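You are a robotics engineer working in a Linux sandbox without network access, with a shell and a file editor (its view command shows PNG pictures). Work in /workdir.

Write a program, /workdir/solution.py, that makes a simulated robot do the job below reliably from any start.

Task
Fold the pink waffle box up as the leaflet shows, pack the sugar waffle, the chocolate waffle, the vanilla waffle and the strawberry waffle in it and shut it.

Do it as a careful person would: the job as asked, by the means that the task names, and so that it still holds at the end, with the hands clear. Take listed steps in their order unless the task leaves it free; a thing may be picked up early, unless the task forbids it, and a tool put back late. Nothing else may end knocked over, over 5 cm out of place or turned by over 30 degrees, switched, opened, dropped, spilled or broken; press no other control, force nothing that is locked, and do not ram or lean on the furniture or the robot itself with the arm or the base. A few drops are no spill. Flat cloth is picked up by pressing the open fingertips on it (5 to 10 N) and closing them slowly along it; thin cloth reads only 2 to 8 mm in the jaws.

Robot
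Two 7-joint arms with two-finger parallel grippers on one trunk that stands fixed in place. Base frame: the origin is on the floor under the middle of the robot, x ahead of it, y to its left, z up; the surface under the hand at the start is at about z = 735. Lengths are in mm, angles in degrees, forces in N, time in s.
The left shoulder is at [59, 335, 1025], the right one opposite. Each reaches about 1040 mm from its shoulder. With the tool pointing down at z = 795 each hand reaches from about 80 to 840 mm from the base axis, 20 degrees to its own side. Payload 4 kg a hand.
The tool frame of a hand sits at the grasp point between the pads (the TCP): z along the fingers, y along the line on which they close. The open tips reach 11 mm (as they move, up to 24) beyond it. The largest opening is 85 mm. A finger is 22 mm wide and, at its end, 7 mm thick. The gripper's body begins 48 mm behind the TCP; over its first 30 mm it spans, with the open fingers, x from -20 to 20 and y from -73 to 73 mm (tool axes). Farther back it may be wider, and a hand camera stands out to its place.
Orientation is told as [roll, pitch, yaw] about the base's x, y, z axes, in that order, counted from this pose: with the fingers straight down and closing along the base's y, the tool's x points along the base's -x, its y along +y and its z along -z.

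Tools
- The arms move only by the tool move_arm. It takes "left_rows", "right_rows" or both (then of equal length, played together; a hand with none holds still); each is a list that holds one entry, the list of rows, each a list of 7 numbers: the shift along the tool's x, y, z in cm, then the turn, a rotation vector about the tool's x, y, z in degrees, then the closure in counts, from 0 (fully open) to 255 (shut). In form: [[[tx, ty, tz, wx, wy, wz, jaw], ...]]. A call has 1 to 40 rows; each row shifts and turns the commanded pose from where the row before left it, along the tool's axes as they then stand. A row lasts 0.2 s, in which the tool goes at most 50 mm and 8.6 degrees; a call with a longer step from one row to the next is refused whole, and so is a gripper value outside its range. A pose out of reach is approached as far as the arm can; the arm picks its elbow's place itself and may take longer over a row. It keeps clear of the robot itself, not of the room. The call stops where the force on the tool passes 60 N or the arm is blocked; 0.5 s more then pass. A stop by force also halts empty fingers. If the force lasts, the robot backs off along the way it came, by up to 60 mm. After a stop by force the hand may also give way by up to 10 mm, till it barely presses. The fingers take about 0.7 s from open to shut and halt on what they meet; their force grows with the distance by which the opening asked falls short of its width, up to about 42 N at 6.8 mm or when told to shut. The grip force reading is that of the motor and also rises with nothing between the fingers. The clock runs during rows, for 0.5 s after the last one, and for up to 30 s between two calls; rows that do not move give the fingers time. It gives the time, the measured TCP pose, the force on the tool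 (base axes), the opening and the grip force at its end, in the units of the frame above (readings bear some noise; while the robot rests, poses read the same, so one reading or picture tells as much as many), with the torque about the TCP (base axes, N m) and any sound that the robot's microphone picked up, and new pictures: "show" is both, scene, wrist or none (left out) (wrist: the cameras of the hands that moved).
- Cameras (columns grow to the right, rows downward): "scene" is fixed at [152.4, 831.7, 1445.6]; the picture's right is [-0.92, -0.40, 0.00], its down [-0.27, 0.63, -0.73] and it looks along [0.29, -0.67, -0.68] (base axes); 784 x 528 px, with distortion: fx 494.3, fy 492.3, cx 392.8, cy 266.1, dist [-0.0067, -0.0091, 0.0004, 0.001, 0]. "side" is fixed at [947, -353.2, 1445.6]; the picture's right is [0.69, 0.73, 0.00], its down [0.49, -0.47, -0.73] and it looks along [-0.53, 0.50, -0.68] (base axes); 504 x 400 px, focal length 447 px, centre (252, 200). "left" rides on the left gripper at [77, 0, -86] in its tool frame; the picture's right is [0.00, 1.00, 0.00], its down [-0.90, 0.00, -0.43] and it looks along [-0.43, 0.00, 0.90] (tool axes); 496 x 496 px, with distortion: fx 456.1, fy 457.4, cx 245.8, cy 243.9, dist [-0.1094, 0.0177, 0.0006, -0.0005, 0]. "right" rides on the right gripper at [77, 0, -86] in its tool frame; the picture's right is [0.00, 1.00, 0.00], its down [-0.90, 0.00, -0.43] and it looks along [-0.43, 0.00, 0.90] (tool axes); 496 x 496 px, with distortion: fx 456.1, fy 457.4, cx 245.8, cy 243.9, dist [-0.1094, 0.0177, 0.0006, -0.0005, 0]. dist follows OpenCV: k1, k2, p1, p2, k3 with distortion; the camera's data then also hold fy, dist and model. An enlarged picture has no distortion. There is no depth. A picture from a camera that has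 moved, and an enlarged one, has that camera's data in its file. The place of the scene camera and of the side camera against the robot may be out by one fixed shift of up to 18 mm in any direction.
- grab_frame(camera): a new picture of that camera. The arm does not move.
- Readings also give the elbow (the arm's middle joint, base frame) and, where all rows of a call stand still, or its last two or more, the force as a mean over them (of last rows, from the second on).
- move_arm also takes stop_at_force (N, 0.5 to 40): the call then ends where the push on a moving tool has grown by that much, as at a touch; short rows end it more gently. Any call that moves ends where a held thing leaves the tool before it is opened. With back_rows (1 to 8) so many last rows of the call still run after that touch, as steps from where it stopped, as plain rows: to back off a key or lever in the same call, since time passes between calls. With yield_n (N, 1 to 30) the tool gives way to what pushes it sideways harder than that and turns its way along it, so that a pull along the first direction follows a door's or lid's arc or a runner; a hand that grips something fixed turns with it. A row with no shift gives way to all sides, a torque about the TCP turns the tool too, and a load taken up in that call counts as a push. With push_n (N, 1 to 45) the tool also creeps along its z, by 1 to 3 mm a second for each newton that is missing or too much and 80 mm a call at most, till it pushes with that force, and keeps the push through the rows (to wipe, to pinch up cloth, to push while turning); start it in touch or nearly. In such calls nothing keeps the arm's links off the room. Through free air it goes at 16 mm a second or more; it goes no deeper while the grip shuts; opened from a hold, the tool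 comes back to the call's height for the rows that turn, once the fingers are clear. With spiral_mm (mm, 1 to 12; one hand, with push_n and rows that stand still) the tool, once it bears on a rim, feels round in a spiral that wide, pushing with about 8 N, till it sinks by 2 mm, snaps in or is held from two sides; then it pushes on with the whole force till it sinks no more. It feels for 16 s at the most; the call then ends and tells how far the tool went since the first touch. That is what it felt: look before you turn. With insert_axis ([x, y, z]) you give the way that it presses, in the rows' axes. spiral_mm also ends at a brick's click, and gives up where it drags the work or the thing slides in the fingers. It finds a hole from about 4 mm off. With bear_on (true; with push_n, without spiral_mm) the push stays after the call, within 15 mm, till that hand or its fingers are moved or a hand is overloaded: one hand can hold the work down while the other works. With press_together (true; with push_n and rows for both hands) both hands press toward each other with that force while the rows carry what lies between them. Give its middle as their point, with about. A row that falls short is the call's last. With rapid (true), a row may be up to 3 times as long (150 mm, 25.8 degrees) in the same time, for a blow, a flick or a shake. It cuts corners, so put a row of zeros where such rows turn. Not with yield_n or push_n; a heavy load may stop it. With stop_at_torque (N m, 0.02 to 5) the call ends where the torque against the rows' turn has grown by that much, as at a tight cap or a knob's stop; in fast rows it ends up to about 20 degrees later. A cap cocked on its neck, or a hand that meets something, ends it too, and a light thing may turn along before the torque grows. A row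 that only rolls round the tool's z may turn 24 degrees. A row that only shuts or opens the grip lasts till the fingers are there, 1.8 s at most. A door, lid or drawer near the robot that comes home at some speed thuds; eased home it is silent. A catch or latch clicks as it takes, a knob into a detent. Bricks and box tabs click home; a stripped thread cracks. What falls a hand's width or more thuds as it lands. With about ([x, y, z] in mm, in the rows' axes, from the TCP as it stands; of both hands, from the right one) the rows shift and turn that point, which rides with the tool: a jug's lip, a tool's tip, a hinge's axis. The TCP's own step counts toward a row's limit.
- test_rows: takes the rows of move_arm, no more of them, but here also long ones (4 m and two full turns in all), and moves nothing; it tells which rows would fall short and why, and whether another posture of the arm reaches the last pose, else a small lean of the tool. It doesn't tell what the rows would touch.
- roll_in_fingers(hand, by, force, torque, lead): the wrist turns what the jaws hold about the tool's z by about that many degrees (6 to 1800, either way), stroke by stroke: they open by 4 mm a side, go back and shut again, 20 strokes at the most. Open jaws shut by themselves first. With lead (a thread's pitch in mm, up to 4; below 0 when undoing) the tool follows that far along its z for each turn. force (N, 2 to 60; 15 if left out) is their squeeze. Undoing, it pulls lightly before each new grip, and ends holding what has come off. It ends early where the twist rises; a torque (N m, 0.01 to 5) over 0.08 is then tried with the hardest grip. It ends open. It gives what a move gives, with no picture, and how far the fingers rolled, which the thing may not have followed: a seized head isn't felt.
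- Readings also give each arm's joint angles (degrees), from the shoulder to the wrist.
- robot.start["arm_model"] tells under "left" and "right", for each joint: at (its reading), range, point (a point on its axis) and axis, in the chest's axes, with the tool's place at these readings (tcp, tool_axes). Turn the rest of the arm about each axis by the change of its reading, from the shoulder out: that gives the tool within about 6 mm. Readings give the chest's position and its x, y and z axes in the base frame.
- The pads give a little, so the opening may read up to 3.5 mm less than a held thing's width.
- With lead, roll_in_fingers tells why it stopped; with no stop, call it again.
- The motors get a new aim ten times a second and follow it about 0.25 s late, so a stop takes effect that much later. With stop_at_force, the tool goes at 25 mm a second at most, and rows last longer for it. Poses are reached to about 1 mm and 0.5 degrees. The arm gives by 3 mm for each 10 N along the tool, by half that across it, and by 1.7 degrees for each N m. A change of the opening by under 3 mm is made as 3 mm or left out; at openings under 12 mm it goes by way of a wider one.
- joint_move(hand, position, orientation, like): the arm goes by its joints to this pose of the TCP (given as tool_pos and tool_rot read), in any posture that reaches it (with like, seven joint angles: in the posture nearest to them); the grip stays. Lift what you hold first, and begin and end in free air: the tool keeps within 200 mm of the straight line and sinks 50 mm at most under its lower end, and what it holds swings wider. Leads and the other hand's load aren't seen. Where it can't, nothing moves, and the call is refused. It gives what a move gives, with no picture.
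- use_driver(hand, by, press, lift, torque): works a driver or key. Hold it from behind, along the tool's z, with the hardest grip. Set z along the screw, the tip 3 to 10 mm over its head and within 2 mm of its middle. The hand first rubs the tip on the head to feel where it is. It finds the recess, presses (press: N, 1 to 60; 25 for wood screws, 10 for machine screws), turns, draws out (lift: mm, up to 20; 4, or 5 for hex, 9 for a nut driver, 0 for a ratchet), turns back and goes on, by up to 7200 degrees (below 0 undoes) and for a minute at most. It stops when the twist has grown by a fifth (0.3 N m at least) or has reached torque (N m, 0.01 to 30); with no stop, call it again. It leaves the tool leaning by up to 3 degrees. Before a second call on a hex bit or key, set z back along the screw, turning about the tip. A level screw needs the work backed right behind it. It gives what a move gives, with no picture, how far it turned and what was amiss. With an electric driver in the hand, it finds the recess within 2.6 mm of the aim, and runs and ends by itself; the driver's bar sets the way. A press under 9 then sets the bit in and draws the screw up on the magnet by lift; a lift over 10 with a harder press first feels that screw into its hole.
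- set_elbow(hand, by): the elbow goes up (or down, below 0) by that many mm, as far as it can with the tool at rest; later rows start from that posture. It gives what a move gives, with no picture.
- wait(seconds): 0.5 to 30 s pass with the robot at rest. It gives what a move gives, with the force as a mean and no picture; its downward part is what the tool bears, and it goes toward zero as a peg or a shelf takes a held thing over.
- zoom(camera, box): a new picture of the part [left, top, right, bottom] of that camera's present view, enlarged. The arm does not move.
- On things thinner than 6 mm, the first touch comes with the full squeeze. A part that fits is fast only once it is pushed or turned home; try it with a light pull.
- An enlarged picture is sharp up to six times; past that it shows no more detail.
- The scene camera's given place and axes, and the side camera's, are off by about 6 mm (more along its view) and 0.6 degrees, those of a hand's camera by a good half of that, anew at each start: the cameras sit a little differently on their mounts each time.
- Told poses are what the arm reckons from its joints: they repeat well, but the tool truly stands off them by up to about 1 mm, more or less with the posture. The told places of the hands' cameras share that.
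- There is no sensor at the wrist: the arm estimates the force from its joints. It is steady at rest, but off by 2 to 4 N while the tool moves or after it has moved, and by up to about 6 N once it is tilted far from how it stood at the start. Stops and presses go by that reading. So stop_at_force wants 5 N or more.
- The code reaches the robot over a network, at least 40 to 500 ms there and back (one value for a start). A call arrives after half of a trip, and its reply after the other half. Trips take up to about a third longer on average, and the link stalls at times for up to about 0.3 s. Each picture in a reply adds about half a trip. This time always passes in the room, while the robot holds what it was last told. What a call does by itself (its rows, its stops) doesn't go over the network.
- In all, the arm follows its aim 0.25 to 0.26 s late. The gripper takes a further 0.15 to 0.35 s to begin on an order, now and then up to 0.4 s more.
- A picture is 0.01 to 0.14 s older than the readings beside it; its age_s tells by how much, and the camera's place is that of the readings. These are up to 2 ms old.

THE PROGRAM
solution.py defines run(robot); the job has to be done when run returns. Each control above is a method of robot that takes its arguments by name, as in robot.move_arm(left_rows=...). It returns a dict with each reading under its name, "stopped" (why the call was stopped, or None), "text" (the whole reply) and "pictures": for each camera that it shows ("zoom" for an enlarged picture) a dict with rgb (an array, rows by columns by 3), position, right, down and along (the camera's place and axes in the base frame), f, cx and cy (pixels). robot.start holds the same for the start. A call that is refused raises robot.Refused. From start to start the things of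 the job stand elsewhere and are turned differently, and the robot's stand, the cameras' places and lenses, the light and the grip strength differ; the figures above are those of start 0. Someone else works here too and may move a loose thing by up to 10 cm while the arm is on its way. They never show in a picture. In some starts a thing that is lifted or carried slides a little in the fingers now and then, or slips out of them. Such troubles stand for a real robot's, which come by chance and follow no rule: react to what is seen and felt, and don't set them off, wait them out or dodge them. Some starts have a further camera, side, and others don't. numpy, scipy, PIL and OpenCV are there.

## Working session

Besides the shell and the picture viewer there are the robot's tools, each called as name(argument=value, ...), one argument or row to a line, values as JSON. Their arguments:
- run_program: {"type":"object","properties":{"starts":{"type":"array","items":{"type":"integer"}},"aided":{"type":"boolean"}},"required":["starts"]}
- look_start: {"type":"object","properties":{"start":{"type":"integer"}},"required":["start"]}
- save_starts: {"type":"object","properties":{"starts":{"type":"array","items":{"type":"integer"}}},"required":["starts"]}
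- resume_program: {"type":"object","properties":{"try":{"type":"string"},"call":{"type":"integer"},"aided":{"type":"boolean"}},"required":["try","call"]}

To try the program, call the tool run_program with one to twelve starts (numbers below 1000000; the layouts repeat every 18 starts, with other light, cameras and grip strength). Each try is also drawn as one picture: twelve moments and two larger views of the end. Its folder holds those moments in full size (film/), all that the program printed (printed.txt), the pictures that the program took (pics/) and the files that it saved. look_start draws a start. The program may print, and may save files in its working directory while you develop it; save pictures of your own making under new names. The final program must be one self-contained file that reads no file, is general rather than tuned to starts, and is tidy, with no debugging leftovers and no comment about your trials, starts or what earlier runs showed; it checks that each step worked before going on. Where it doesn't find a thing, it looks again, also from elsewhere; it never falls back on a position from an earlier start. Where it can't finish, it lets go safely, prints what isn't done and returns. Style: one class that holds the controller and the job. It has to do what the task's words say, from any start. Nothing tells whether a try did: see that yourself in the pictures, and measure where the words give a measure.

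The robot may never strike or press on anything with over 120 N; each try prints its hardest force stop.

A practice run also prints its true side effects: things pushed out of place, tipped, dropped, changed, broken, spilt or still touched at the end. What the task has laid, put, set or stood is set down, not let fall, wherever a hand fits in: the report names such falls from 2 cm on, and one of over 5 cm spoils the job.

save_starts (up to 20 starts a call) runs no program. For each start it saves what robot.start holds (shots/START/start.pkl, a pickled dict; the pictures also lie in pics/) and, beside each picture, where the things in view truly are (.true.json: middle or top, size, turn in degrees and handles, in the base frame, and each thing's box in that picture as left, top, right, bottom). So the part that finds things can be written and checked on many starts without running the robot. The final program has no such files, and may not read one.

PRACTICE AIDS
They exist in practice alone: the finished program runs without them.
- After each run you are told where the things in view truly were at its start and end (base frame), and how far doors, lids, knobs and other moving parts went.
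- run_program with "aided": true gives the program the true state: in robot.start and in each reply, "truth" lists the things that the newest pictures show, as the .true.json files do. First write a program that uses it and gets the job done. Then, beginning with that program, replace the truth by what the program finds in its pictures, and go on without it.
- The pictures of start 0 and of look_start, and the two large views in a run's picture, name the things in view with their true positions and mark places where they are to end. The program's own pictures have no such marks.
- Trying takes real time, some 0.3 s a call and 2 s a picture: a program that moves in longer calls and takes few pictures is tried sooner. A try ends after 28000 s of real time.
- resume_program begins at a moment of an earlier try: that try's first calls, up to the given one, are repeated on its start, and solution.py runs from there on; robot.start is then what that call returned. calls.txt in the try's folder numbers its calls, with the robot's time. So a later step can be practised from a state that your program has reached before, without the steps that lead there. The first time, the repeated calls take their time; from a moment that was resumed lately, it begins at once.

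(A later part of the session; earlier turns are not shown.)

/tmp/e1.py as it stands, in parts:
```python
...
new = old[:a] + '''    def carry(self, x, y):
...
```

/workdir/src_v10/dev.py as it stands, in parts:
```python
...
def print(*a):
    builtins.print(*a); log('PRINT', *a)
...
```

run_program(
  starts=[6021,6022,6023,6024,6025,6026,6027,6028,6029],
)

```text
start 6021: the program ran to its end; ended at 792 s after 488 calls; force stops 0; side effects: none; picture: runs/105_start6021/film.png
truly, at the start (base frame, mm): pink waffle box middle [389.0, 276.0, 736.0], turned -5.0 degrees; sugar waffle middle [453.0, -194.0, 749.0], turned -25.0 degrees; pink waffle box inside top [389.0, 278.0, 737.0], turned -5.0 degrees; chocolate waffle middle [487.0, -126.0, 749.0], turned -30.0 degrees; vanilla waffle middle [351.0, -143.0, 749.0], turned -28.0 degrees; strawberry waffle middle [385.0, -75.0, 749.0], turned -24.0 degrees; pink waffle box right side middle [519.0, 264.0, 736.0], turned to 0.0 degrees (shut 90.0, open 0.0); pink waffle box right front ear middle [509.0, 152.0, 736.0], turned to -0.0 degrees (shut 90.0, open 0.0); pink waffle box right back ear middle [529.0, 373.0, 736.0], turned to 0.0 degrees (shut 90.0, open 0.0); waffle tray middle [419.0, -135.0, 741.0], turned -117.0 degrees; pink waffle box front wall middle [379.0, 167.0, 736.0], turned to -0.0 degrees (shut 90.0, open 0.0); pink waffle box back wall middle [399.0, 386.0, 736.0], turned to -0.0 degrees (shut 90.0, open 0.0); pink waffle box wall top middle [376.0, 140.0, 736.0], turned to -0.0 degrees (shut 90.0, open 0.0); waffle box leaflet middle [736.0, 289.0, 868.0], turned -95.0 degrees; pink waffle box inner wall middle [374.0, 113.0, 736.0], turned to -0.0 degrees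 (shut 90.0, open 0.0); pink waffle box left side middle [259.0, 288.0, 736.0], turned to 0.0 degrees (shut 90.0, open 0.0)
truly, at the end (base frame, mm): pink waffle box inside top [476.0, 100.0, 737.0], turned -3.0 degrees; pink waffle box wall top middle [471.0, 16.0, 785.0], turned to 84.1 degrees (shut 90.0, open 0.0); pink waffle box front wall middle [471.0, 13.0, 761.0], turned to 89.4 degrees (shut 90.0, open 0.0); pink waffle box inner wall middle [471.0, 19.0, 762.0], turned to 95.0 degrees (shut 90.0, open 0.0); pink waffle box lid flap middle [471.0, 23.0, 758.0], turned to 85.1 degrees (shut 90.0, open 0.0); pink waffle box lid middle [476.0, 105.0, 782.0], turned to 94.7 degrees (shut 90.0, open 0.0); pink waffle box left lid wing middle [374.0, 108.0, 762.0], turned to 90.6 degrees (shut 90.0, open 0.0); pink waffle box right lid wing middle [578.0, 96.0, 762.0], turned to 89.8 degrees (shut 90.0, open 0.0); waffle tray middle [419.0, -135.0, 741.0], turned -117.0 degrees; pink waffle box back wall middle [481.0, 185.0, 761.0], turned to 87.6 degrees (shut 90.0, open 0.0); pink waffle box left side middle [369.0, 105.0, 761.0], turned to 89.6 degrees (shut 90.0, open 0.0); pink waffle box right side middle [582.0, 93.0, 761.0], turned to 90.1 degrees (shut 90.0, open 0.0); waffle box leaflet middle [736.0, 289.0, 868.0], turned -95.0 degrees
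truly, parts that move: pink waffle box right side turns from 90 (shut) to 0 (open) degrees: 0 at the start, 0 to 142.3 on the way, 90.1 at the end; pink waffle box right front ear turns from 90 (shut) to 0 (open) degrees: -0 at the start, -13.4 to 146.1 on the way, 89.6 at the end; pink waffle box right back ear turns from 90 (shut) to 0 (open) degrees: 0 at the start, -13.4 to 148.1 on the way, 89.4 at the end; pink waffle box front wall turns from 90 (shut) to 0 (open) degrees: -0 at the start, -0 to 90.5 on the way, 89.4 at the end; pink waffle box back wall turns from 90 (shut) to 0 (open) degrees: -0 at the start, -0.1 to 91.1 on the way, 87.6 at the end; pink waffle box wall top turns from 90 (shut) to 0 (open) degrees: -0 at the start, -0 to 99.4 on the way, 84.1 at the end; pink waffle box inner wall turns from 90 (shut) to 0 (open) degrees: -0 at the start, -0 to 108.3 on the way, 95 at the end; pink waffle box left side turns from 90 (shut) to 0 (open) degrees: 0 at the start, 0 to 142.6 on the way, 89.6 at the end
The box is folded, packed and shut.

start 6022: the program ran to its end; ended at 886 s after 484 calls; force stops 0; side effects: none; picture: runs/105_start6022/film.png
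truly, at the start (base frame, mm): pink waffle box middle [434.0, 232.0, 736.0], turned 28.0 degrees; sugar waffle middle [489.0, -58.0, 749.0], turned 106.0 degrees; pink waffle box inside top [433.0, 234.0, 737.0], turned 28.0 degrees; chocolate waffle middle [416.0, -76.0, 749.0], turned 101.0 degrees; vanilla waffle middle [516.0, -168.0, 749.0], turned 103.0 degrees; strawberry waffle middle [443.0, -186.0, 749.0], turned 107.0 degrees; waffle tray middle [466.0, -122.0, 741.0], turned 14.0 degrees; pink waffle box front wall middle [486.0, 136.0, 736.0], turned to -0.0 degrees (shut 90.0, open 0.0); pink waffle box wall top middle [499.0, 112.0, 736.0], turned to -0.0 degrees (shut 90.0, open 0.0); pink waffle box right front ear middle [602.0, 196.0, 736.0], turned to -0.0 degrees (shut 90.0, open 0.0); pink waffle box right side middle [549.0, 295.0, 736.0], turned to 0.0 degrees (shut 90.0, open 0.0); pink waffle box inner wall middle [512.0, 88.0, 736.0], turned to -0.0 degrees (shut 90.0, open 0.0); pink waffle box back wall middle [382.0, 329.0, 736.0], turned to -0.0 degrees (shut 90.0, open 0.0); waffle box leaflet middle [782.0, 196.0, 868.0], turned -92.0 degrees; pink waffle box left front ear middle [372.0, 72.0, 736.0], turned to -0.0 degrees (shut 90.0, open 0.0); pink waffle box right back ear middle [497.0, 391.0, 736.0], turned to 0.0 degrees (shut 90.0, open 0.0)
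truly, at the end (base frame, mm): pink waffle box middle [478.0, 128.0, 736.0], turned -3.0 degrees; pink waffle box inside top [478.0, 130.0, 737.0], turned -3.0 degrees; pink waffle box wall top middle [475.0, 45.0, 785.0], turned to 84.8 degrees (shut 90.0, open 0.0); pink waffle box front wall middle [474.0, 43.0, 761.0], turned to 89.4 degrees (shut 90.0, open 0.0); pink waffle box inner wall middle [475.0, 49.0, 761.0], turned to 94.3 degrees (shut 90.0, open 0.0); pink waffle box lid flap middle [475.0, 53.0, 760.0], turned to 85.8 degrees (shut 90.0, open 0.0); pink waffle box lid middle [478.0, 135.0, 783.0], turned to 94.0 degrees (shut 90.0, open 0.0); pink waffle box left lid wing middle [376.0, 136.0, 763.0], turned to 90.5 degrees (shut 90.0, open 0.0); pink waffle box right lid wing middle [581.0, 127.0, 763.0], turned to 88.3 degrees (shut 90.0, open 0.0); pink waffle box left side middle [372.0, 133.0, 761.0], turned to 89.4 degrees (shut 90.0, open 0.0); pink waffle box right side middle [584.0, 124.0, 761.0], turned to 90.0 degrees (shut 90.0, open 0.0); waffle tray middle [466.0, -122.0, 741.0], turned 14.0 degrees; pink waffle box back wall middle [482.0, 215.0, 761.0], turned to 87.5 degrees (shut 90.0, open 0.0); waffle box leaflet middle [782.0, 196.0, 868.0], turned -92.0 degrees
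truly, parts that move: pink waffle box front wall turns from 90 (shut) to 0 (open) degrees: -0 at the start, -0 to 89.9 on the way, 89.4 at the end; pink waffle box wall top turns from 90 (shut) to 0 (open) degrees: -0 at the start, -0 to 98.7 on the way, 84.8 at the end; pink waffle box right front ear turns from 90 (shut) to 0 (open) degrees: -0 at the start, -12.6 to 146.9 on the way, 89.6 at the end; pink waffle box right side turns from 90 (shut) to 0 (open) degrees: 0 at the start, 0 to 141.9 on the way, 90 at the end; pink waffle box inner wall turns from 90 (shut) to 0 (open) degrees: -0 at the start, -0 to 108.1 on the way, 94.3 at the end; pink waffle box back wall turns from 90 (shut) to 0 (open) degrees: -0 at the start, -0 to 90.7 on the way, 87.5 at the end; pink waffle box left front ear turns from 90 (shut) to 0 (open) degrees: -0 at the start, -13.4 to 147.1 on the way, 89.6 at the end; pink waffle box right back ear turns from 90 (shut) to 0 (open) degrees: 0 at the start, -12.6 to 146.4 on the way, 89.4 at the end
Trying again: the waffle is not where it should be.
The box is folded, packed and shut.

start 6023: the program ran to its end; ended at 779 s after 458 calls; force stops 0; side effects: none; picture: runs/105_start6023/film.png
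truly, at the start (base frame, mm): pink waffle box middle [405.0, 115.0, 736.0], turned 18.0 degrees; sugar waffle middle [406.0, -247.0, 749.0], turned 75.0 degrees; pink waffle box inside top [404.0, 116.0, 737.0], turned 18.0 degrees; chocolate waffle middle [334.0, -225.0, 749.0], turned 70.0 degrees; vanilla waffle middle [373.0, -356.0, 749.0], turned 72.0 degrees; strawberry waffle middle [300.0, -334.0, 749.0], turned 76.0 degrees; pink waffle box front wall middle [440.0, 10.0, 736.0], turned to -0.0 degrees (shut 90.0, open 0.0); pink waffle box left front ear middle [316.0, -32.0, 736.0], turned to -0.0 degrees (shut 90.0, open 0.0); pink waffle box wall top middle [448.0, -15.0, 736.0], turned to -0.0 degrees (shut 90.0, open 0.0); pink waffle box inner wall middle [456.0, -41.0, 736.0], turned to -0.0 degrees (shut 90.0, open 0.0); pink waffle box left side middle [281.0, 74.0, 736.0], turned to 0.0 degrees (shut 90.0, open 0.0); pink waffle box right front ear middle [564.0, 50.0, 736.0], turned to -0.0 degrees (shut 90.0, open 0.0); pink waffle box back wall middle [370.0, 219.0, 736.0], turned to -0.0 degrees (shut 90.0, open 0.0); pink waffle box left back ear middle [247.0, 178.0, 736.0], turned to 0.0 degrees (shut 90.0, open 0.0); pink waffle box right side middle [529.0, 156.0, 736.0], turned to 0.0 degrees (shut 90.0, open 0.0); waffle tray middle [353.0, -290.0, 741.0], turned -17.0 degrees
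truly, at the end (base frame, mm): pink waffle box middle [491.0, 40.0, 736.0], turned 0.0 degrees; pink waffle box inside top [491.0, 41.0, 737.0], turned 0.0 degrees; pink waffle box wall top middle [491.0, -43.0, 785.0], turned to 84.6 degrees (shut 90.0, open 0.0); pink waffle box front wall middle [491.0, -46.0, 761.0], turned to 89.4 degrees (shut 90.0, open 0.0); pink waffle box inner wall middle [491.0, -40.0, 761.0], turned to 94.5 degrees (shut 90.0, open 0.0); pink waffle box lid flap middle [491.0, -36.0, 758.0], turned to 85.1 degrees (shut 90.0, open 0.0); pink waffle box lid middle [491.0, 46.0, 782.0], turned to 94.7 degrees (shut 90.0, open 0.0); pink waffle box left lid wing middle [389.0, 43.0, 762.0], turned to 90.8 degrees (shut 90.0, open 0.0); pink waffle box right lid wing middle [593.0, 43.0, 762.0], turned to 90.1 degrees (shut 90.0, open 0.0); pink waffle box left side middle [385.0, 40.0, 761.0], turned to 89.6 degrees (shut 90.0, open 0.0); pink waffle box right side middle [597.0, 40.0, 761.0], turned to 90.1 degrees (shut 90.0, open 0.0); pink waffle box back wall middle [491.0, 126.0, 761.0], turned to 87.6 degrees (shut 90.0, open 0.0); pink waffle box right back ear middle [571.0, 122.0, 760.0], turned to 89.4 degrees (shut 90.0, open 0.0); waffle box leaflet middle [731.0, -22.0, 868.0], turned -93.0 degrees; waffle tray middle [353.0, -290.0, 741.0], turned -17.0 degrees
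truly, parts that move: pink waffle box front wall turns from 90 (shut) to 0 (open) degrees: -0 at the start, -0 to 90.5 on the way, 89.4 at the end; pink waffle box left front ear turns from 90 (shut) to 0 (open) degrees: -0 at the start, -14 to 147 on the way, 89.6 at the end; pink waffle box wall top turns from 90 (shut) to 0 (open) degrees: -0 at the start, -0 to 99.8 on the way, 84.6 at the end; pink waffle box inner wall turns from 90 (shut) to 0 (open) degrees: -0 at the start, -0 to 107.7 on the way, 94.5 at the end; pink waffle box left side turns from 90 (shut) to 0 (open) degrees: 0 at the start, 0 to 142.6 on the way, 89.6 at the end; pink waffle box right front ear turns from 90 (shut) to 0 (open) degrees: -0 at the start, -14.5 to 145.1 on the way, 89.6 at the end; pink waffle box back wall turns from 90 (shut) to 0 (open) degrees: -0 at the start, -0.3 to 90.8 on the way, 87.6 at the end; pink waffle box left back ear turns from 90 (shut) to 0 (open) degrees: 0 at the start, -13.9 to 150.9 on the way, 89.5 at the end
The box is folded, packed and shut.

start 6024: the program ran to its end; ended at 866 s after 448 calls; force stops 0; side effects: none; picture: runs/105_start6024/film.png
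truly, at the start (base frame, mm): pink waffle box middle [400.0, 214.0, 736.0], turned -14.0 degrees; sugar waffle middle [506.0, -126.0, 749.0], turned 74.0 degrees; pink waffle box inside top [401.0, 215.0, 737.0], turned -14.0 degrees; chocolate waffle middle [433.0, -102.0, 749.0], turned 69.0 degrees; vanilla waffle middle [471.0, -234.0, 749.0], turned 71.0 degrees; strawberry waffle middle [398.0, -211.0, 749.0], turned 75.0 degrees; waffle tray middle [452.0, -168.0, 741.0], turned -18.0 degrees; pink waffle box right side middle [527.0, 182.0, 736.0], turned to 0.0 degrees (shut 90.0, open 0.0); pink waffle box right back ear middle [553.0, 289.0, 736.0], turned to 0.0 degrees (shut 90.0, open 0.0); pink waffle box back wall middle [427.0, 321.0, 736.0], turned to -0.0 degrees (shut 90.0, open 0.0); pink waffle box right front ear middle [500.0, 74.0, 736.0], turned to -0.0 degrees (shut 90.0, open 0.0); pink waffle box front wall middle [374.0, 107.0, 736.0], turned to -0.0 degrees (shut 90.0, open 0.0); pink waffle box wall top middle [367.0, 81.0, 736.0], turned to -0.0 degrees (shut 90.0, open 0.0); pink waffle box right lid wing middle [570.0, 397.0, 736.0], turned to 0.0 degrees (shut 90.0, open 0.0); waffle box leaflet middle [794.0, 257.0, 868.0], turned -83.0 degrees; pink waffle box inner wall middle [361.0, 55.0, 736.0], turned to -0.0 degrees (shut 90.0, open 0.0)
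truly, at the end (base frame, mm): pink waffle box middle [491.0, 95.0, 736.0], turned 0.0 degrees; pink waffle box inside top [491.0, 96.0, 737.0], turned 0.0 degrees; pink waffle box wall top middle [492.0, 12.0, 785.0], turned to 84.7 degrees (shut 90.0, open 0.0); pink waffle box front wall middle [492.0, 9.0, 761.0], turned to 89.4 degrees (shut 90.0, open 0.0); pink waffle box inner wall middle [492.0, 15.0, 761.0], turned to 94.4 degrees (shut 90.0, open 0.0); pink waffle box lid flap middle [492.0, 19.0, 758.0], turned to 85.1 degrees (shut 90.0, open 0.0); pink waffle box lid middle [491.0, 101.0, 782.0], turned to 94.7 degrees (shut 90.0, open 0.0); pink waffle box left lid wing middle [389.0, 98.0, 762.0], turned to 89.8 degrees (shut 90.0, open 0.0); pink waffle box right lid wing middle [594.0, 99.0, 762.0], turned to 89.5 degrees (shut 90.0, open 0.0); pink waffle box left side middle [385.0, 94.0, 761.0], turned to 89.6 degrees (shut 90.0, open 0.0); pink waffle box right side middle [598.0, 96.0, 761.0], turned to 90.2 degrees (shut 90.0, open 0.0); pink waffle box back wall middle [491.0, 182.0, 761.0], turned to 87.6 degrees (shut 90.0, open 0.0); waffle tray middle [452.0, -168.0, 741.0], turned -18.0 degrees; waffle box leaflet middle [794.0, 257.0, 868.0], turned -83.0 degrees
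truly, parts that move: pink waffle box right side turns from 90 (shut) to 0 (open) degrees: 0 at the start, 0 to 141.6 on the way, 90.2 at the end; pink waffle box right back ear turns from 90 (shut) to 0 (open) degrees: 0 at the start, -12 to 147.9 on the way, 89.5 at the end; pink waffle box back wall turns from 90 (shut) to 0 (open) degrees: -0 at the start, -0.1 to 91.1 on the way, 87.6 at the end; pink waffle box right front ear turns from 90 (shut) to 0 (open) degrees: -0 at the start, -12.1 to 145.5 on the way, 89.6 at the end; pink waffle box front wall turns from 90 (shut) to 0 (open) degrees: -0 at the start, -0 to 90.8 on the way, 89.4 at the end; pink waffle box wall top turns from 90 (shut) to 0 (open) degrees: -0 at the start, -0 to 98.2 on the way, 84.7 at the end; pink waffle box right lid wing turns from 90 (shut) to 0 (open) degrees: 0 at the start, 0 to 152 on the way, 89.5 at the end; pink waffle box inner wall turns from 90 (shut) to 0 (open) degrees: -0 at the start, -0 to 108.7 on the way, 94.4 at the end
The box is folded, packed and shut.

start 6025: the program ran to its end; ended at 794 s after 450 calls; force stops 0; side effects: none; picture: runs/105_start6025/film.png
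truly, at the start (base frame, mm): pink waffle box middle [428.0, 208.0, 736.0], turned 12.0 degrees; sugar waffle middle [447.0, -195.0, 749.0], turned -66.0 degrees; pink waffle box inside top [428.0, 209.0, 737.0], turned 12.0 degrees; chocolate waffle middle [517.0, -167.0, 749.0], turned -71.0 degrees; vanilla waffle middle [405.0, -89.0, 749.0], turned -69.0 degrees; strawberry waffle middle [475.0, -61.0, 749.0], turned -65.0 degrees; waffle tray middle [461.0, -128.0, 741.0], turned -158.0 degrees; pink waffle box front wall middle [451.0, 100.0, 736.0], turned to -0.0 degrees (shut 90.0, open 0.0); pink waffle box wall top middle [457.0, 74.0, 736.0], turned to -0.0 degrees (shut 90.0, open 0.0); pink waffle box inner wall middle [462.0, 48.0, 736.0], turned to -0.0 degrees (shut 90.0, open 0.0); pink waffle box left side middle [301.0, 181.0, 736.0], turned to 0.0 degrees (shut 90.0, open 0.0); pink waffle box left front ear middle [324.0, 72.0, 736.0], turned to -0.0 degrees (shut 90.0, open 0.0); pink waffle box right side middle [556.0, 235.0, 736.0], turned to 0.0 degrees (shut 90.0, open 0.0); pink waffle box back wall middle [406.0, 316.0, 736.0], turned to -0.0 degrees (shut 90.0, open 0.0); pink waffle box right front ear middle [579.0, 125.0, 736.0], turned to -0.0 degrees (shut 90.0, open 0.0); pink waffle box left back ear middle [278.0, 288.0, 736.0], turned to 0.0 degrees (shut 90.0, open 0.0)
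truly, at the end (base frame, mm): pink waffle box inside top [471.0, 132.0, 737.0], turned -3.0 degrees; pink waffle box wall top middle [467.0, 47.0, 785.0], turned to 84.7 degrees (shut 90.0, open 0.0); pink waffle box front wall middle [467.0, 45.0, 761.0], turned to 89.4 degrees (shut 90.0, open 0.0); pink waffle box inner wall middle [467.0, 51.0, 761.0], turned to 94.4 degrees (shut 90.0, open 0.0); pink waffle box lid flap middle [468.0, 55.0, 758.0], turned to 85.1 degrees (shut 90.0, open 0.0); pink waffle box lid middle [472.0, 137.0, 782.0], turned to 94.7 degrees (shut 90.0, open 0.0); pink waffle box left lid wing middle [369.0, 139.0, 762.0], turned to 90.3 degrees (shut 90.0, open 0.0); pink waffle box left side middle [365.0, 136.0, 761.0], turned to 89.6 degrees (shut 90.0, open 0.0); pink waffle box right lid wing middle [574.0, 129.0, 762.0], turned to 89.2 degrees (shut 90.0, open 0.0); pink waffle box back wall middle [476.0, 217.0, 761.0], turned to 87.6 degrees (shut 90.0, open 0.0); pink waffle box right side middle [577.0, 125.0, 761.0], turned to 90.2 degrees (shut 90.0, open 0.0); waffle tray middle [461.0, -128.0, 741.0], turned -158.0 degrees; waffle box leaflet middle [786.0, 79.0, 868.0], turned -86.0 degrees
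truly, parts that move: pink waffle box front wall turns from 90 (shut) to 0 (open) degrees: -0 at the start, -0 to 90.5 on the way, 89.4 at the end; pink waffle box wall top turns from 90 (shut) to 0 (open) degrees: -0 at the start, -0 to 99.7 on the way, 84.7 at the end; pink waffle box inner wall turns from 90 (shut) to 0 (open) degrees: -0 at the start, -0 to 108.5 on the way, 94.4 at the end; pink waffle box left side turns from 90 (shut) to 0 (open) degrees: 0 at the start, 0 to 144.1 on the way, 89.6 at the end; pink waffle box left front ear turns from 90 (shut) to 0 (open) degrees: -0 at the start, -19.2 to 147.4 on the way, 89.6 at the end; pink waffle box right side turns from 90 (shut) to 0 (open) degrees: 0 at the start, 0 to 141.1 on the way, 90.2 at the end; pink waffle box back wall turns from 90 (shut) to 0 (open) degrees: -0 at the start, -0.1 to 91 on the way, 87.6 at the end; pink waffle box right front ear turns from 90 (shut) to 0 (open) degrees: -0 at the start, -0.7 to 146.1 on the way, 89.6 at the end
The box is folded, packed and shut.

start 6026: the program ran to its end; ended at 782 s after 471 calls; force stops 0; side effects: none; picture: runs/105_start6026/film.png
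truly, at the start (base frame, mm): pink waffle box middle [423.0, 200.0, 736.0], turned -26.0 degrees; sugar waffle middle [478.0, -133.0, 749.0], turned 70.0 degrees; pink waffle box inside top [424.0, 202.0, 737.0], turned -26.0 degrees; chocolate waffle middle [408.0, -105.0, 749.0], turned 65.0 degrees; vanilla waffle middle [435.0, -239.0, 749.0], turned 67.0 degrees; strawberry waffle middle [365.0, -210.0, 749.0], turned 71.0 degrees; waffle tray middle [422.0, -172.0, 741.0], turned -22.0 degrees; pink waffle box front wall middle [376.0, 101.0, 736.0], turned to -0.0 degrees (shut 90.0, open 0.0); pink waffle box wall top middle [364.0, 77.0, 736.0], turned to -0.0 degrees (shut 90.0, open 0.0); pink waffle box right front ear middle [493.0, 43.0, 736.0], turned to -0.0 degrees (shut 90.0, open 0.0); pink waffle box right side middle [541.0, 144.0, 736.0], turned to 0.0 degrees (shut 90.0, open 0.0); pink waffle box inner wall middle [353.0, 53.0, 736.0], turned to -0.0 degrees (shut 90.0, open 0.0); pink waffle box back wall middle [471.0, 300.0, 736.0], turned to -0.0 degrees (shut 90.0, open 0.0); pink waffle box right back ear middle [588.0, 243.0, 736.0], turned to 0.0 degrees (shut 90.0, open 0.0); pink waffle box left front ear middle [258.0, 156.0, 736.0], turned to -0.0 degrees (shut 90.0, open 0.0); pink waffle box left side middle [306.0, 257.0, 736.0], turned to 0.0 degrees (shut 90.0, open 0.0)
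truly, at the end (base frame, mm): pink waffle box middle [494.0, 89.0, 736.0], turned 0.0 degrees; pink waffle box inside top [494.0, 90.0, 737.0], turned 0.0 degrees; pink waffle box wall top middle [495.0, 6.0, 785.0], turned to 83.9 degrees (shut 90.0, open 0.0); pink waffle box front wall middle [495.0, 3.0, 761.0], turned to 89.4 degrees (shut 90.0, open 0.0); pink waffle box inner wall middle [495.0, 9.0, 762.0], turned to 95.2 degrees (shut 90.0, open 0.0); pink waffle box lid flap middle [495.0, 13.0, 758.0], turned to 85.1 degrees (shut 90.0, open 0.0); pink waffle box lid middle [494.0, 95.0, 782.0], turned to 94.7 degrees (shut 90.0, open 0.0); pink waffle box left lid wing middle [392.0, 92.0, 762.0], turned to 89.6 degrees (shut 90.0, open 0.0); pink waffle box right lid wing middle [597.0, 93.0, 762.0], turned to 88.8 degrees (shut 90.0, open 0.0); pink waffle box left side middle [388.0, 88.0, 761.0], turned to 89.6 degrees (shut 90.0, open 0.0); pink waffle box back wall middle [494.0, 175.0, 761.0], turned to 87.6 degrees (shut 90.0, open 0.0); pink waffle box right side middle [600.0, 89.0, 761.0], turned to 90.2 degrees (shut 90.0, open 0.0); waffle tray middle [422.0, -172.0, 741.0], turned -22.0 degrees; waffle box leaflet middle [783.0, 145.0, 868.0], turned -79.0 degrees
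truly, parts that move: pink waffle box front wall turns from 90 (shut) to 0 (open) degrees: -0 at the start, -0 to 90.7 on the way, 89.4 at the end; pink waffle box wall top turns from 90 (shut) to 0 (open) degrees: -0 at the start, -0 to 98.9 on the way, 83.9 at the end; pink waffle box right front ear turns from 90 (shut) to 0 (open) degrees: -0 at the start, -12 to 149.3 on the way, 89.6 at the end; pink waffle box right side turns from 90 (shut) to 0 (open) degrees: 0 at the start, 0 to 141.6 on the way, 90.2 at the end; pink waffle box inner wall turns from 90 (shut) to 0 (open) degrees: -0 at the start, -0 to 107.9 on the way, 95.2 at the end; pink waffle box back wall turns from 90 (shut) to 0 (open) degrees: -0 at the start, -0.1 to 91.1 on the way, 87.6 at the end; pink waffle box right back ear turns from 90 (shut) to 0 (open) degrees: 0 at the start, -12 to 149 on the way, 89.5 at the end; pink waffle box left front ear turns from 90 (shut) to 0 (open) degrees: -0 at the start, -14.5 to 147.8 on the way, 89.6 at the end
The box is folded, packed and shut.

start 6027: the program ran to its end; ended at 889 s after 478 calls; force stops 0; side effects: none; picture: runs/105_start6027/film.png
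truly, at the start (base frame, mm): pink waffle box middle [418.0, 72.0, 736.0], turned -7.0 degrees; sugar waffle middle [403.0, -232.0, 749.0], turned 115.0 degrees; pink waffle box inside top [419.0, 74.0, 737.0], turned -7.0 degrees; chocolate waffle middle [333.0, -262.0, 749.0], turned 110.0 degrees; vanilla waffle middle [448.0, -337.0, 749.0], turned 112.0 degrees; strawberry waffle middle [378.0, -367.0, 749.0], turned 116.0 degrees; pink waffle box front wall middle [405.0, -37.0, 736.0], turned to -0.0 degrees (shut 90.0, open 0.0); pink waffle box wall top middle [402.0, -64.0, 736.0], turned to -0.0 degrees (shut 90.0, open 0.0); pink waffle box inner wall middle [398.0, -90.0, 736.0], turned to -0.0 degrees (shut 90.0, open 0.0); pink waffle box left front ear middle [275.0, -23.0, 736.0], turned to -0.0 degrees (shut 90.0, open 0.0); pink waffle box left side middle [289.0, 89.0, 736.0], turned to 0.0 degrees (shut 90.0, open 0.0); pink waffle box right front ear middle [534.0, -55.0, 736.0], turned to -0.0 degrees (shut 90.0, open 0.0); pink waffle box right side middle [548.0, 56.0, 736.0], turned to 0.0 degrees (shut 90.0, open 0.0); pink waffle box back wall middle [432.0, 182.0, 736.0], turned to -0.0 degrees (shut 90.0, open 0.0); pink waffle box left back ear middle [303.0, 197.0, 736.0], turned to 0.0 degrees (shut 90.0, open 0.0); pink waffle box right back ear middle [561.0, 165.0, 736.0], turned to 0.0 degrees (shut 90.0, open 0.0)
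truly, at the end (base frame, mm): pink waffle box middle [491.0, 46.0, 736.0], turned 0.0 degrees; pink waffle box inside top [491.0, 47.0, 737.0], turned 0.0 degrees; pink waffle box wall top middle [492.0, -37.0, 785.0], turned to 83.8 degrees (shut 90.0, open 0.0); pink waffle box front wall middle [492.0, -40.0, 761.0], turned to 89.4 degrees (shut 90.0, open 0.0); pink waffle box inner wall middle [492.0, -34.0, 762.0], turned to 95.3 degrees (shut 90.0, open 0.0); pink waffle box lid flap middle [492.0, -30.0, 760.0], turned to 85.6 degrees (shut 90.0, open 0.0); pink waffle box lid middle [491.0, 52.0, 782.0], turned to 94.2 degrees (shut 90.0, open 0.0); pink waffle box right lid wing middle [593.0, 50.0, 763.0], turned to 90.6 degrees (shut 90.0, open 0.0); pink waffle box left lid wing middle [389.0, 49.0, 763.0], turned to 89.7 degrees (shut 90.0, open 0.0); pink waffle box right side middle [598.0, 47.0, 761.0], turned to 90.1 degrees (shut 90.0, open 0.0); pink waffle box left side middle [385.0, 45.0, 761.0], turned to 89.5 degrees (shut 90.0, open 0.0); pink waffle box back wall middle [491.0, 133.0, 761.0], turned to 87.6 degrees (shut 90.0, open 0.0); waffle tray middle [390.0, -299.0, 741.0], turned 23.0 degrees; waffle box leaflet middle [797.0, 45.0, 868.0], turned -108.0 degrees
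truly, parts that move: pink waffle box front wall turns from 90 (shut) to 0 (open) degrees: -0 at the start, -0 to 90.7 on the way, 89.4 at the end; pink waffle box wall top turns from 90 (shut) to 0 (open) degrees: -0 at the start, -0 to 99.7 on the way, 83.8 at the end; pink waffle box inner wall turns from 90 (shut) to 0 (open) degrees: -0 at the start, -0 to 107.7 on the way, 95.3 at the end; pink waffle box left front ear turns from 90 (shut) to 0 (open) degrees: -0 at the start, -16.3 to 147.6 on the way, 89.6 at the end; pink waffle box left side turns from 90 (shut) to 0 (open) degrees: 0 at the start, 0 to 143.1 on the way, 89.5 at the end; pink waffle box right front ear turns from 90 (shut) to 0 (open) degrees: -0 at the start, -12.8 to 147 on the way, 89.6 at the end; pink waffle box right side turns from 90 (shut) to 0 (open) degrees: 0 at the start, 0 to 142 on the way, 90.1 at the end; pink waffle box back wall turns from 90 (shut) to 0 (open) degrees: -0 at the start, -0.1 to 91 on the way, 87.6 at the end
Trying again: a waffle has slipped out of the fingers.
The box is folded, packed and shut.

start 6028: the program ran to its end; ended at 924 s after 445 calls; force stops 0; side effects: none; picture: runs/105_start6028/film.png
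truly, at the start (base frame, mm): pink waffle box middle [450.0, 180.0, 736.0], turned -34.0 degrees; sugar waffle middle [415.0, -139.0, 749.0], turned -167.0 degrees; pink waffle box inside top [451.0, 182.0, 737.0], turned -34.0 degrees; chocolate waffle middle [430.0, -213.0, 749.0], turned -172.0 degrees; vanilla waffle middle [527.0, -117.0, 749.0], turned -170.0 degrees; strawberry waffle middle [542.0, -191.0, 749.0], turned -166.0 degrees; pink waffle box front wall middle [389.0, 89.0, 736.0], turned to -0.0 degrees (shut 90.0, open 0.0); pink waffle box wall top middle [373.0, 67.0, 736.0], turned to -0.0 degrees (shut 90.0, open 0.0); pink waffle box right front ear middle [496.0, 15.0, 736.0], turned to -0.0 degrees (shut 90.0, open 0.0); pink waffle box inner wall middle [359.0, 45.0, 736.0], turned to -0.0 degrees (shut 90.0, open 0.0); pink waffle box right side middle [559.0, 107.0, 736.0], turned to 0.0 degrees (shut 90.0, open 0.0); waffle tray middle [478.0, -165.0, 741.0], turned 101.0 degrees; pink waffle box left front ear middle [280.0, 161.0, 736.0], turned to -0.0 degrees (shut 90.0, open 0.0); pink waffle box back wall middle [512.0, 271.0, 736.0], turned to -0.0 degrees (shut 90.0, open 0.0); pink waffle box left side middle [342.0, 254.0, 736.0], turned to 0.0 degrees (shut 90.0, open 0.0); pink waffle box right back ear middle [620.0, 198.0, 736.0], turned to 0.0 degrees (shut 90.0, open 0.0)
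truly, at the end (base frame, mm): pink waffle box middle [488.0, 54.0, 736.0], turned 0.0 degrees; pink waffle box inside top [488.0, 56.0, 737.0], turned 0.0 degrees; pink waffle box wall top middle [488.0, -29.0, 785.0], turned to 84.2 degrees (shut 90.0, open 0.0); pink waffle box front wall middle [488.0, -32.0, 761.0], turned to 89.4 degrees (shut 90.0, open 0.0); pink waffle box inner wall middle [488.0, -26.0, 762.0], turned to 94.9 degrees (shut 90.0, open 0.0); pink waffle box lid flap middle [488.0, -22.0, 758.0], turned to 85.1 degrees (shut 90.0, open 0.0); pink waffle box lid middle [488.0, 60.0, 782.0], turned to 94.7 degrees (shut 90.0, open 0.0); waffle tray middle [478.0, -165.0, 741.0], turned 101.0 degrees; pink waffle box left lid wing middle [385.0, 58.0, 762.0], turned to 90.2 degrees (shut 90.0, open 0.0); pink waffle box left side middle [381.0, 54.0, 761.0], turned to 89.6 degrees (shut 90.0, open 0.0); pink waffle box right lid wing middle [590.0, 58.0, 762.0], turned to 90.3 degrees (shut 90.0, open 0.0); pink waffle box right side middle [594.0, 54.0, 761.0], turned to 89.8 degrees (shut 90.0, open 0.0); pink waffle box back wall middle [487.0, 141.0, 761.0], turned to 87.6 degrees (shut 90.0, open 0.0); waffle box leaflet middle [833.0, 124.0, 868.0], turned -92.0 degrees
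truly, parts that move: pink waffle box front wall turns from 90 (shut) to 0 (open) degrees: -0 at the start, -0 to 90.6 on the way, 89.4 at the end; pink waffle box wall top turns from 90 (shut) to 0 (open) degrees: -0 at the start, -0 to 98.8 on the way, 84.2 at the end; pink waffle box right front ear turns from 90 (shut) to 0 (open) degrees: -0 at the start, -12.6 to 146.3 on the way, 89.6 at the end; pink waffle box inner wall turns from 90 (shut) to 0 (open) degrees: -0 at the start, -0 to 108.6 on the way, 94.9 at the end; pink waffle box right side turns from 90 (shut) to 0 (open) degrees: 0 at the start, 0 to 141.9 on the way, 89.8 at the end; pink waffle box left front ear turns from 90 (shut) to 0 (open) degrees: -0 at the start, -18.1 to 148.8 on the way, 89.6 at the end; pink waffle box back wall turns from 90 (shut) to 0 (open) degrees: -0 at the start, -0 to 90.9 on the way, 87.6 at the end; pink waffle box left side turns from 90 (shut) to 0 (open) degrees: 0 at the start, 0 to 143.7 on the way, 89.6 at the end
The box is folded, packed and shut.

start 6029: the program ran to its end; ended at 813 s after 467 calls; force stops 0; side effects: waffle strawberry was dropped, not set down; strawberry waffle was let fall 6 cm into its place; picture: runs/105_start6029/film.png
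truly, at the start (base frame, mm): pink waffle box middle [367.0, 151.0, 736.0], turned -17.0 degrees; sugar waffle middle [414.0, -273.0, 749.0], turned -31.0 degrees; pink waffle box inside top [367.0, 153.0, 737.0], turned -17.0 degrees; chocolate waffle middle [455.0, -210.0, 749.0], turned -36.0 degrees; vanilla waffle middle [318.0, -211.0, 749.0], turned -34.0 degrees; strawberry waffle middle [360.0, -147.0, 749.0], turned -30.0 degrees; pink waffle box right side middle [492.0, 113.0, 736.0], turned to 0.0 degrees (shut 90.0, open 0.0); waffle tray middle [387.0, -210.0, 741.0], turned -123.0 degrees; pink waffle box right front ear middle [459.0, 6.0, 736.0], turned to -0.0 degrees (shut 90.0, open 0.0); pink waffle box right back ear middle [523.0, 218.0, 736.0], turned to 0.0 degrees (shut 90.0, open 0.0); pink waffle box front wall middle [335.0, 46.0, 736.0], turned to -0.0 degrees (shut 90.0, open 0.0); pink waffle box back wall middle [399.0, 257.0, 736.0], turned to -0.0 degrees (shut 90.0, open 0.0); pink waffle box wall top middle [327.0, 20.0, 736.0], turned to -0.0 degrees (shut 90.0, open 0.0); pink waffle box inner wall middle [319.0, -5.0, 736.0], turned to -0.0 degrees (shut 90.0, open 0.0); waffle box leaflet middle [735.0, 184.0, 868.0], turned -79.0 degrees; pink waffle box left side middle [242.0, 189.0, 736.0], turned to 0.0 degrees (shut 90.0, open 0.0)
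truly, at the end (base frame, mm): pink waffle box inside top [486.0, 41.0, 737.0], turned 0.0 degrees; pink waffle box wall top middle [487.0, -44.0, 785.0], turned to 84.0 degrees (shut 90.0, open 0.0); pink waffle box front wall middle [487.0, -47.0, 761.0], turned to 89.4 degrees (shut 90.0, open 0.0); pink waffle box inner wall middle [487.0, -41.0, 762.0], turned to 95.1 degrees (shut 90.0, open 0.0); pink waffle box lid flap middle [487.0, -37.0, 758.0], turned to 85.1 degrees (shut 90.0, open 0.0); pink waffle box lid middle [486.0, 45.0, 782.0], turned to 94.7 degrees (shut 90.0, open 0.0); pink waffle box right lid wing middle [588.0, 43.0, 762.0], turned to 90.1 degrees (shut 90.0, open 0.0); pink waffle box left lid wing middle [384.0, 42.0, 762.0], turned to 90.1 degrees (shut 90.0, open 0.0); pink waffle box right side middle [592.0, 40.0, 761.0], turned to 90.6 degrees (shut 90.0, open 0.0); pink waffle box left side middle [380.0, 39.0, 761.0], turned to 89.6 degrees (shut 90.0, open 0.0); pink waffle box back wall middle [486.0, 126.0, 761.0], turned to 87.6 degrees (shut 90.0, open 0.0); waffle tray middle [387.0, -210.0, 741.0], turned -123.0 degrees; waffle box leaflet middle [735.0, 184.0, 868.0], turned -79.0 degrees
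truly, parts that move: pink waffle box right side turns from 90 (shut) to 0 (open) degrees: 0 at the start, 0 to 141 on the way, 90.6 at the end; pink waffle box right front ear turns from 90 (shut) to 0 (open) degrees: -0 at the start, -10.8 to 146.8 on the way, 89.6 at the end; pink waffle box right back ear turns from 90 (shut) to 0 (open) degrees: 0 at the start, -10.7 to 149.1 on the way, 89.5 at the end; pink waffle box front wall turns from 90 (shut) to 0 (open) degrees: -0 at the start, -0 to 90.7 on the way, 89.4 at the end; pink waffle box back wall turns from 90 (shut) to 0 (open) degrees: -0 at the start, -0.1 to 91.1 on the way, 87.6 at the end; pink waffle box wall top turns from 90 (shut) to 0 (open) degrees: -0 at the start, -0 to 99.4 on the way, 84 at the end; pink waffle box inner wall turns from 90 (shut) to 0 (open) degrees: -0 at the start, -0 to 108.4 on the way, 95.1 at the end; pink waffle box left side turns from 90 (shut) to 0 (open) degrees: 0 at the start, 0 to 142.5 on the way, 89.6 at the end
Trying again: a waffle has slipped out of the fingers.
The box is folded, packed and shut.
```

```bash
cd /workdir && python3 packed_sheet.py 105; ls runs/105_start6029 | head; cat packed_sheet.py; for r in 104_start6014 105_start6027 105_start6029; do echo == $r; head -3 runs/$r/calls.txt | cut -c1-200; grep -n -i "held\|left the\|slip" runs/$r/calls.txt | cut -c1-260; done
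```

```text
calls.txt
film
film.png
pics
printed.txt
solution.py
import sys,glob,os,re
from PIL import Image, ImageDraw
ims=[]
for d in sorted(glob.glob(f'runs/{sys.argv[1]}_*')):
    fs=sorted(os.listdir(d+'/pics'))
    n=lambda f:int(f.split('_')[0])
    scenes={n(f) for f in fs if f.endswith('scene.png')}
    solo=[f for f in fs if f.endswith('right.png') and n(f)-1 not in scenes and n(f)>0]
    f=max(solo,key=n)
    im=Image.open(f'{d}/pics/{f}').convert('RGB').crop((48,48,448,448)).resize((300,300))
    ImageDraw.Draw(im).text((4,4),d.split('start')[1]+' '+f,fill=(255,255,0))
    ims.append(im)
c=3 if len(ims)<=9 else 4
S=Image.new('RGB',(300*c,300*((len(ims)+c-1)//c)))
for i,im in enumerate(ims): S.paste(im,(300*(i%c),300*(i//c)))
S.save(f'/tmp/packed_{sys.argv[1]}.png')
== 104_start6014
1 3.2 s joint_move
2 6.0 s joint_move
3 6.1 s grab_frame
== 105_start6027
1 17.4 s joint_move
2 20.7 s joint_move
3 20.9 s grab_frame
== 105_start6029
1 4.7 s joint_move
2 6.8 s joint_move
3 7.0 s grab_frame
```

View /tmp/packed_104.png

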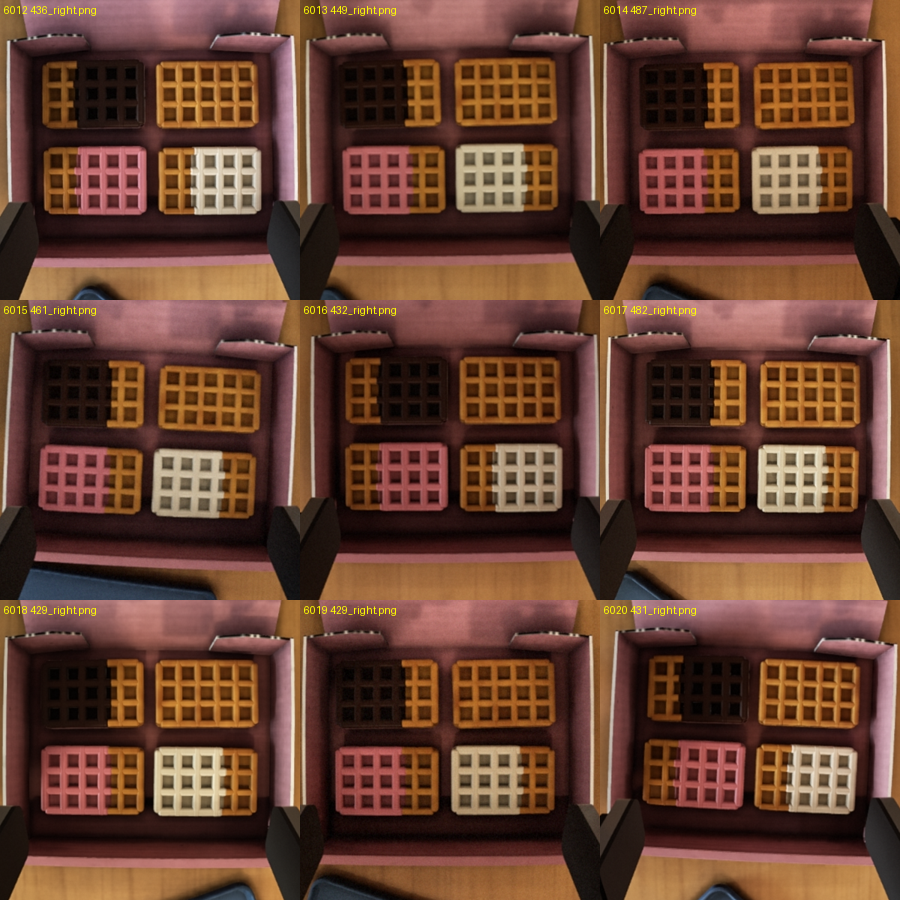

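View /tmp/packed_105.png

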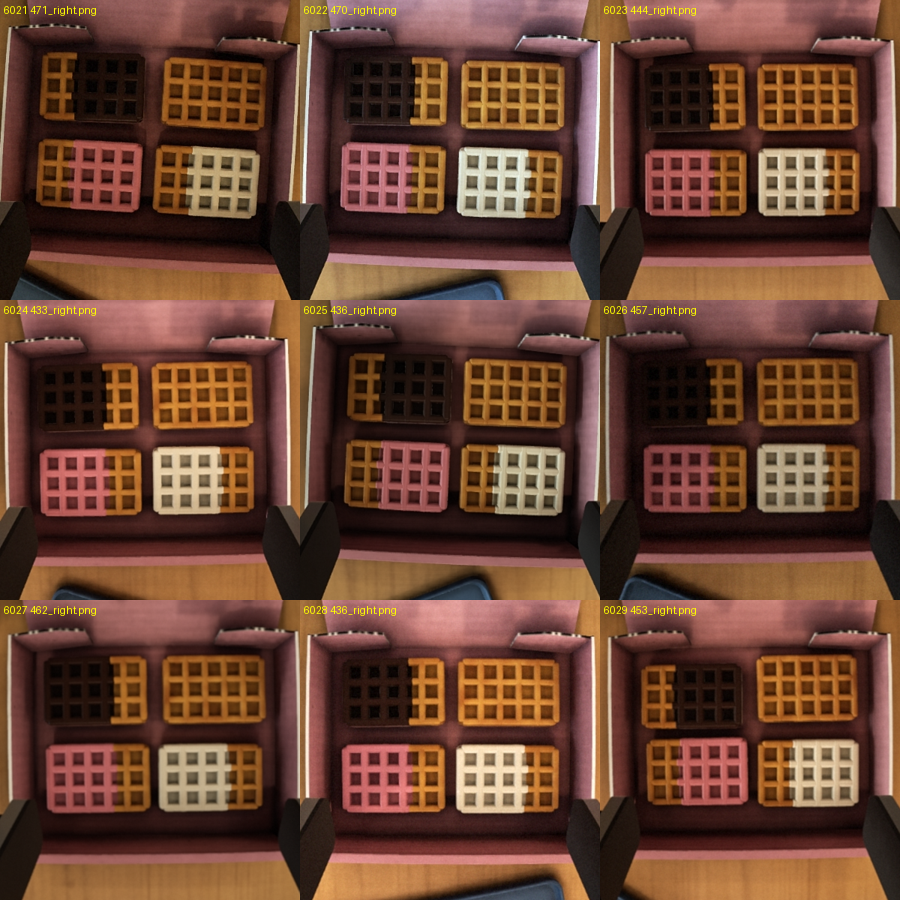

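```bash
cd /workdir && for r in 104_start6014 105_start6027 105_start6029; do echo == $r; awk 'NR>330' runs/$r/calls.txt | awk '{printf "%s:%s:%s ", $1,$2,substr($4,1,1)}' | python3 -c "
import sys
t=sys.stdin.read().split()
js=[i for i,x in enumerate(t) if x.endswith('j')]
for i in js[::2]: print(' '.join(t[max(0,i-26):i+16])); print()
"; done; cat runs/105_start6029/printed.txt
```

```text
== 104_start6014
378:679.3:g 379:682.1:m 380:682.2:g 381:686.7:m 382:686.9:g 383:689.5:m 384:689.6:g 385:692.2:m 386:693.4:m 387:694.7:m 388:695.8:w 389:697.1:m 390:698.3:m 391:699.5:w 392:700.7:m 393:702.9:m 394:703.8:m 395:704.9:w 396:706.6:m 397:707.7:w 398:708.5:m 399:709.4:m 400:710.7:m 401:711.7:m 402:712.9:m 403:716.0:m 404:718.0:j 405:718.8:j 406:720.1:m 407:721.3:m 408:721.5:g 409:721.7:g 410:721.9:g 411:722.2:g 412:724.7:m 413:724.9:g 414:728.0:m 415:728.2:g 416:731.8:m 417:732.0:g 418:734.6:m 419:734.8:g

400:710.7:m 401:711.7:m 402:712.9:m 403:716.0:m 404:718.0:j 405:718.8:j 406:720.1:m 407:721.3:m 408:721.5:g 409:721.7:g 410:721.9:g 411:722.2:g 412:724.7:m 413:724.9:g 414:728.0:m 415:728.2:g 416:731.8:m 417:732.0:g 418:734.6:m 419:734.8:g 420:736.0:m 421:736.9:m 422:738.1:m 423:739.3:m 424:740.6:m 425:743.8:m 426:744.7:j 427:745.6:j 428:746.8:m 429:748.1:m 430:748.2:g 431:748.4:g 432:748.7:g 433:748.9:g 434:751.4:m 435:751.5:g 436:754.8:m 437:755.0:g 438:758.6:m 439:758.8:g 440:761.4:m 441:761.5:g

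== 105_start6027
331:670.1:m 332:670.3:g 333:673.2:m 334:673.4:g 335:676.2:m 336:676.4:g 337:679.1:m 338:680.5:m 339:681.8:m 340:683.1:w 341:684.6:m 342:687.3:m 343:688.6:w 344:689.5:m 345:690.5:m 346:691.6:m 347:692.5:m 348:693.9:m 349:697.1:m 350:699.7:j 351:701.9:j 352:703.2:m 353:704.6:m 354:704.8:g 355:705.2:g 356:705.5:g 357:705.9:g 358:708.6:m 359:708.9:g 360:711.0:m 361:711.2:g 362:714.8:m 363:715.1:g 364:718.6:m 365:718.9:g

== 105_start6029
390:704.7:m 391:706.4:m 392:707.6:m 393:708.7:m 394:712.5:m 395:712.7:g 396:715.6:m 397:715.8:g 398:719.4:m 399:719.5:g 400:722.9:m 401:723.0:g 402:725.6:m 403:726.8:m 404:728.8:m 405:730.0:w 406:731.4:m 407:733.6:m 408:734.5:m 409:735.6:w 410:736.4:m 411:737.4:m 412:738.5:m 413:739.3:m 414:740.6:m 415:744.2:m 416:746.3:j 417:747.3:j 418:748.5:m 419:749.7:m 420:749.9:g 421:750.1:g 422:750.4:g 423:750.6:g 424:753.1:m 425:753.2:g 426:755.0:m 427:756.6:m 428:756.8:g 429:757.1:g 430:757.3:g 431:757.5:g

Trying again: a waffle has slipped out of the fingers.
The box is folded, packed and shut.
```

```bash
cd /workdir && python3 - <<'E'
from PIL import Image, ImageDraw
L=[('104_start6014',n) for n in (384,413,415,417,419,439)]+[('105_start6027',n) for n in (336,359,361)]+[('105_start6029',n) for n in (401,425)]
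S=Image.new('RGB',(1200,900))
for i,(r,n) in enumerate(L):
    im=Image.open(f'runs/{r}/pics/{n:03d}_right.png').convert('RGB').resize((300,300)); ImageDraw.Draw(im).text((4,4),f'{r} {n}',fill=(255,255,0)); S.paste(im,(300*(i%4),300*(i//4)))
S.save('/tmp/slips.png')
E
```

```text
Traceback (most recent call last):
  File "<stdin>", line 5, in <module>
FileNotFoundError: [Errno 2] No such file or directory: 'runs/104_start6014/pics/413_right.png'
```

View /tmp/slips.png

```text
The path /tmp/slips.png does not exist. Please provide a valid path.
```

```bash
cd /workdir && for r in 104_start6014 105_start6027 105_start6029; do ls runs/$r/pics | grep png | awk -F_ '$1>325' | tr '\n' ' '; echo; ls runs/$r/pics | wc -l; done
```

```text
326_scene.png 327_right.png 328_left.png 329_side.png 331_right.png 333_right.png 335_right.png 337_right.png 345_scene.png 346_right.png 347_left.png 348_side.png 349_right.png 355_right.png 357_right.png 359_right.png 361_right.png 370_scene.png 371_right.png 372_left.png 373_side.png 374_right.png 380_right.png 382_right.png 384_right.png 386_right.png 395_scene.png 396_right.png 397_left.png 398_side.png 399_right.png 405_right.png 407_right.png 409_right.png 411_right.png 436_scene.png 437_right.png 438_left.png 439_side.png 441_right.png 443_right.png 445_right.png 447_right.png 458_scene.png 459_right.png 460_left.png 461_side.png 463_right.png 465_right.png 467_right.png 469_right.png 477_scene.png 478_right.png 479_left.png 480_side.png 481_right.png 487_right.png 490_scene.png 491_right.png 492_left.png 493_side.png 495_scene.png 496_right.png 497_left.png 498_side.png 502_scene.png 503_right.png 504_left.png 505_side.png 528_scene.png 529_right.png 530_left.png 531_side.png 
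420
326_scene.png 327_right.png 328_left.png 329_side.png 331_right.png 333_right.png 335_right.png 337_right.png 345_scene.png 346_right.png 347_left.png 348_side.png 349_right.png 355_right.png 357_right.png 359_right.png 361_right.png 380_scene.png 381_right.png 382_left.png 383_side.png 385_right.png 387_right.png 389_right.png 391_right.png 393_right.png 395_right.png 403_scene.png 404_right.png 405_left.png 406_side.png 407_right.png 413_right.png 415_right.png 417_right.png 419_right.png 428_scene.png 429_right.png 430_left.png 431_side.png 432_right.png 438_right.png 440_right.png 442_right.png 444_right.png 452_scene.png 453_right.png 454_left.png 455_side.png 456_right.png 462_right.png 465_scene.png 466_right.png 467_left.png 468_side.png 470_scene.png 471_right.png 472_left.png 473_side.png 477_scene.png 478_right.png 479_left.png 480_side.png 502_scene.png 503_right.png 504_left.png 505_side.png 
408
327_scene.png 328_right.png 329_left.png 330_side.png 333_scene.png 334_right.png 335_left.png 336_side.png 343_scene.png 344_right.png 345_left.png 346_side.png 348_right.png 350_right.png 352_right.png 354_right.png 362_scene.png 363_right.png 364_left.png 365_side.png 366_right.png 372_right.png 374_right.png 376_right.png 378_right.png 388_scene.png 389_right.png 390_left.png 391_side.png 392_right.png 398_right.png 400_right.png 402_right.png 404_right.png 412_scene.png 413_right.png 414_left.png 415_side.png 416_right.png 422_right.png 424_right.png 426_right.png 428_right.png 448_scene.png 449_right.png 450_left.png 451_side.png 453_right.png 456_scene.png 457_right.png 458_left.png 459_side.png 461_scene.png 462_right.png 463_left.png 464_side.png 468_scene.png 469_right.png 470_left.png 471_side.png 493_scene.png 494_right.png 495_left.png 496_side.png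 
402
```

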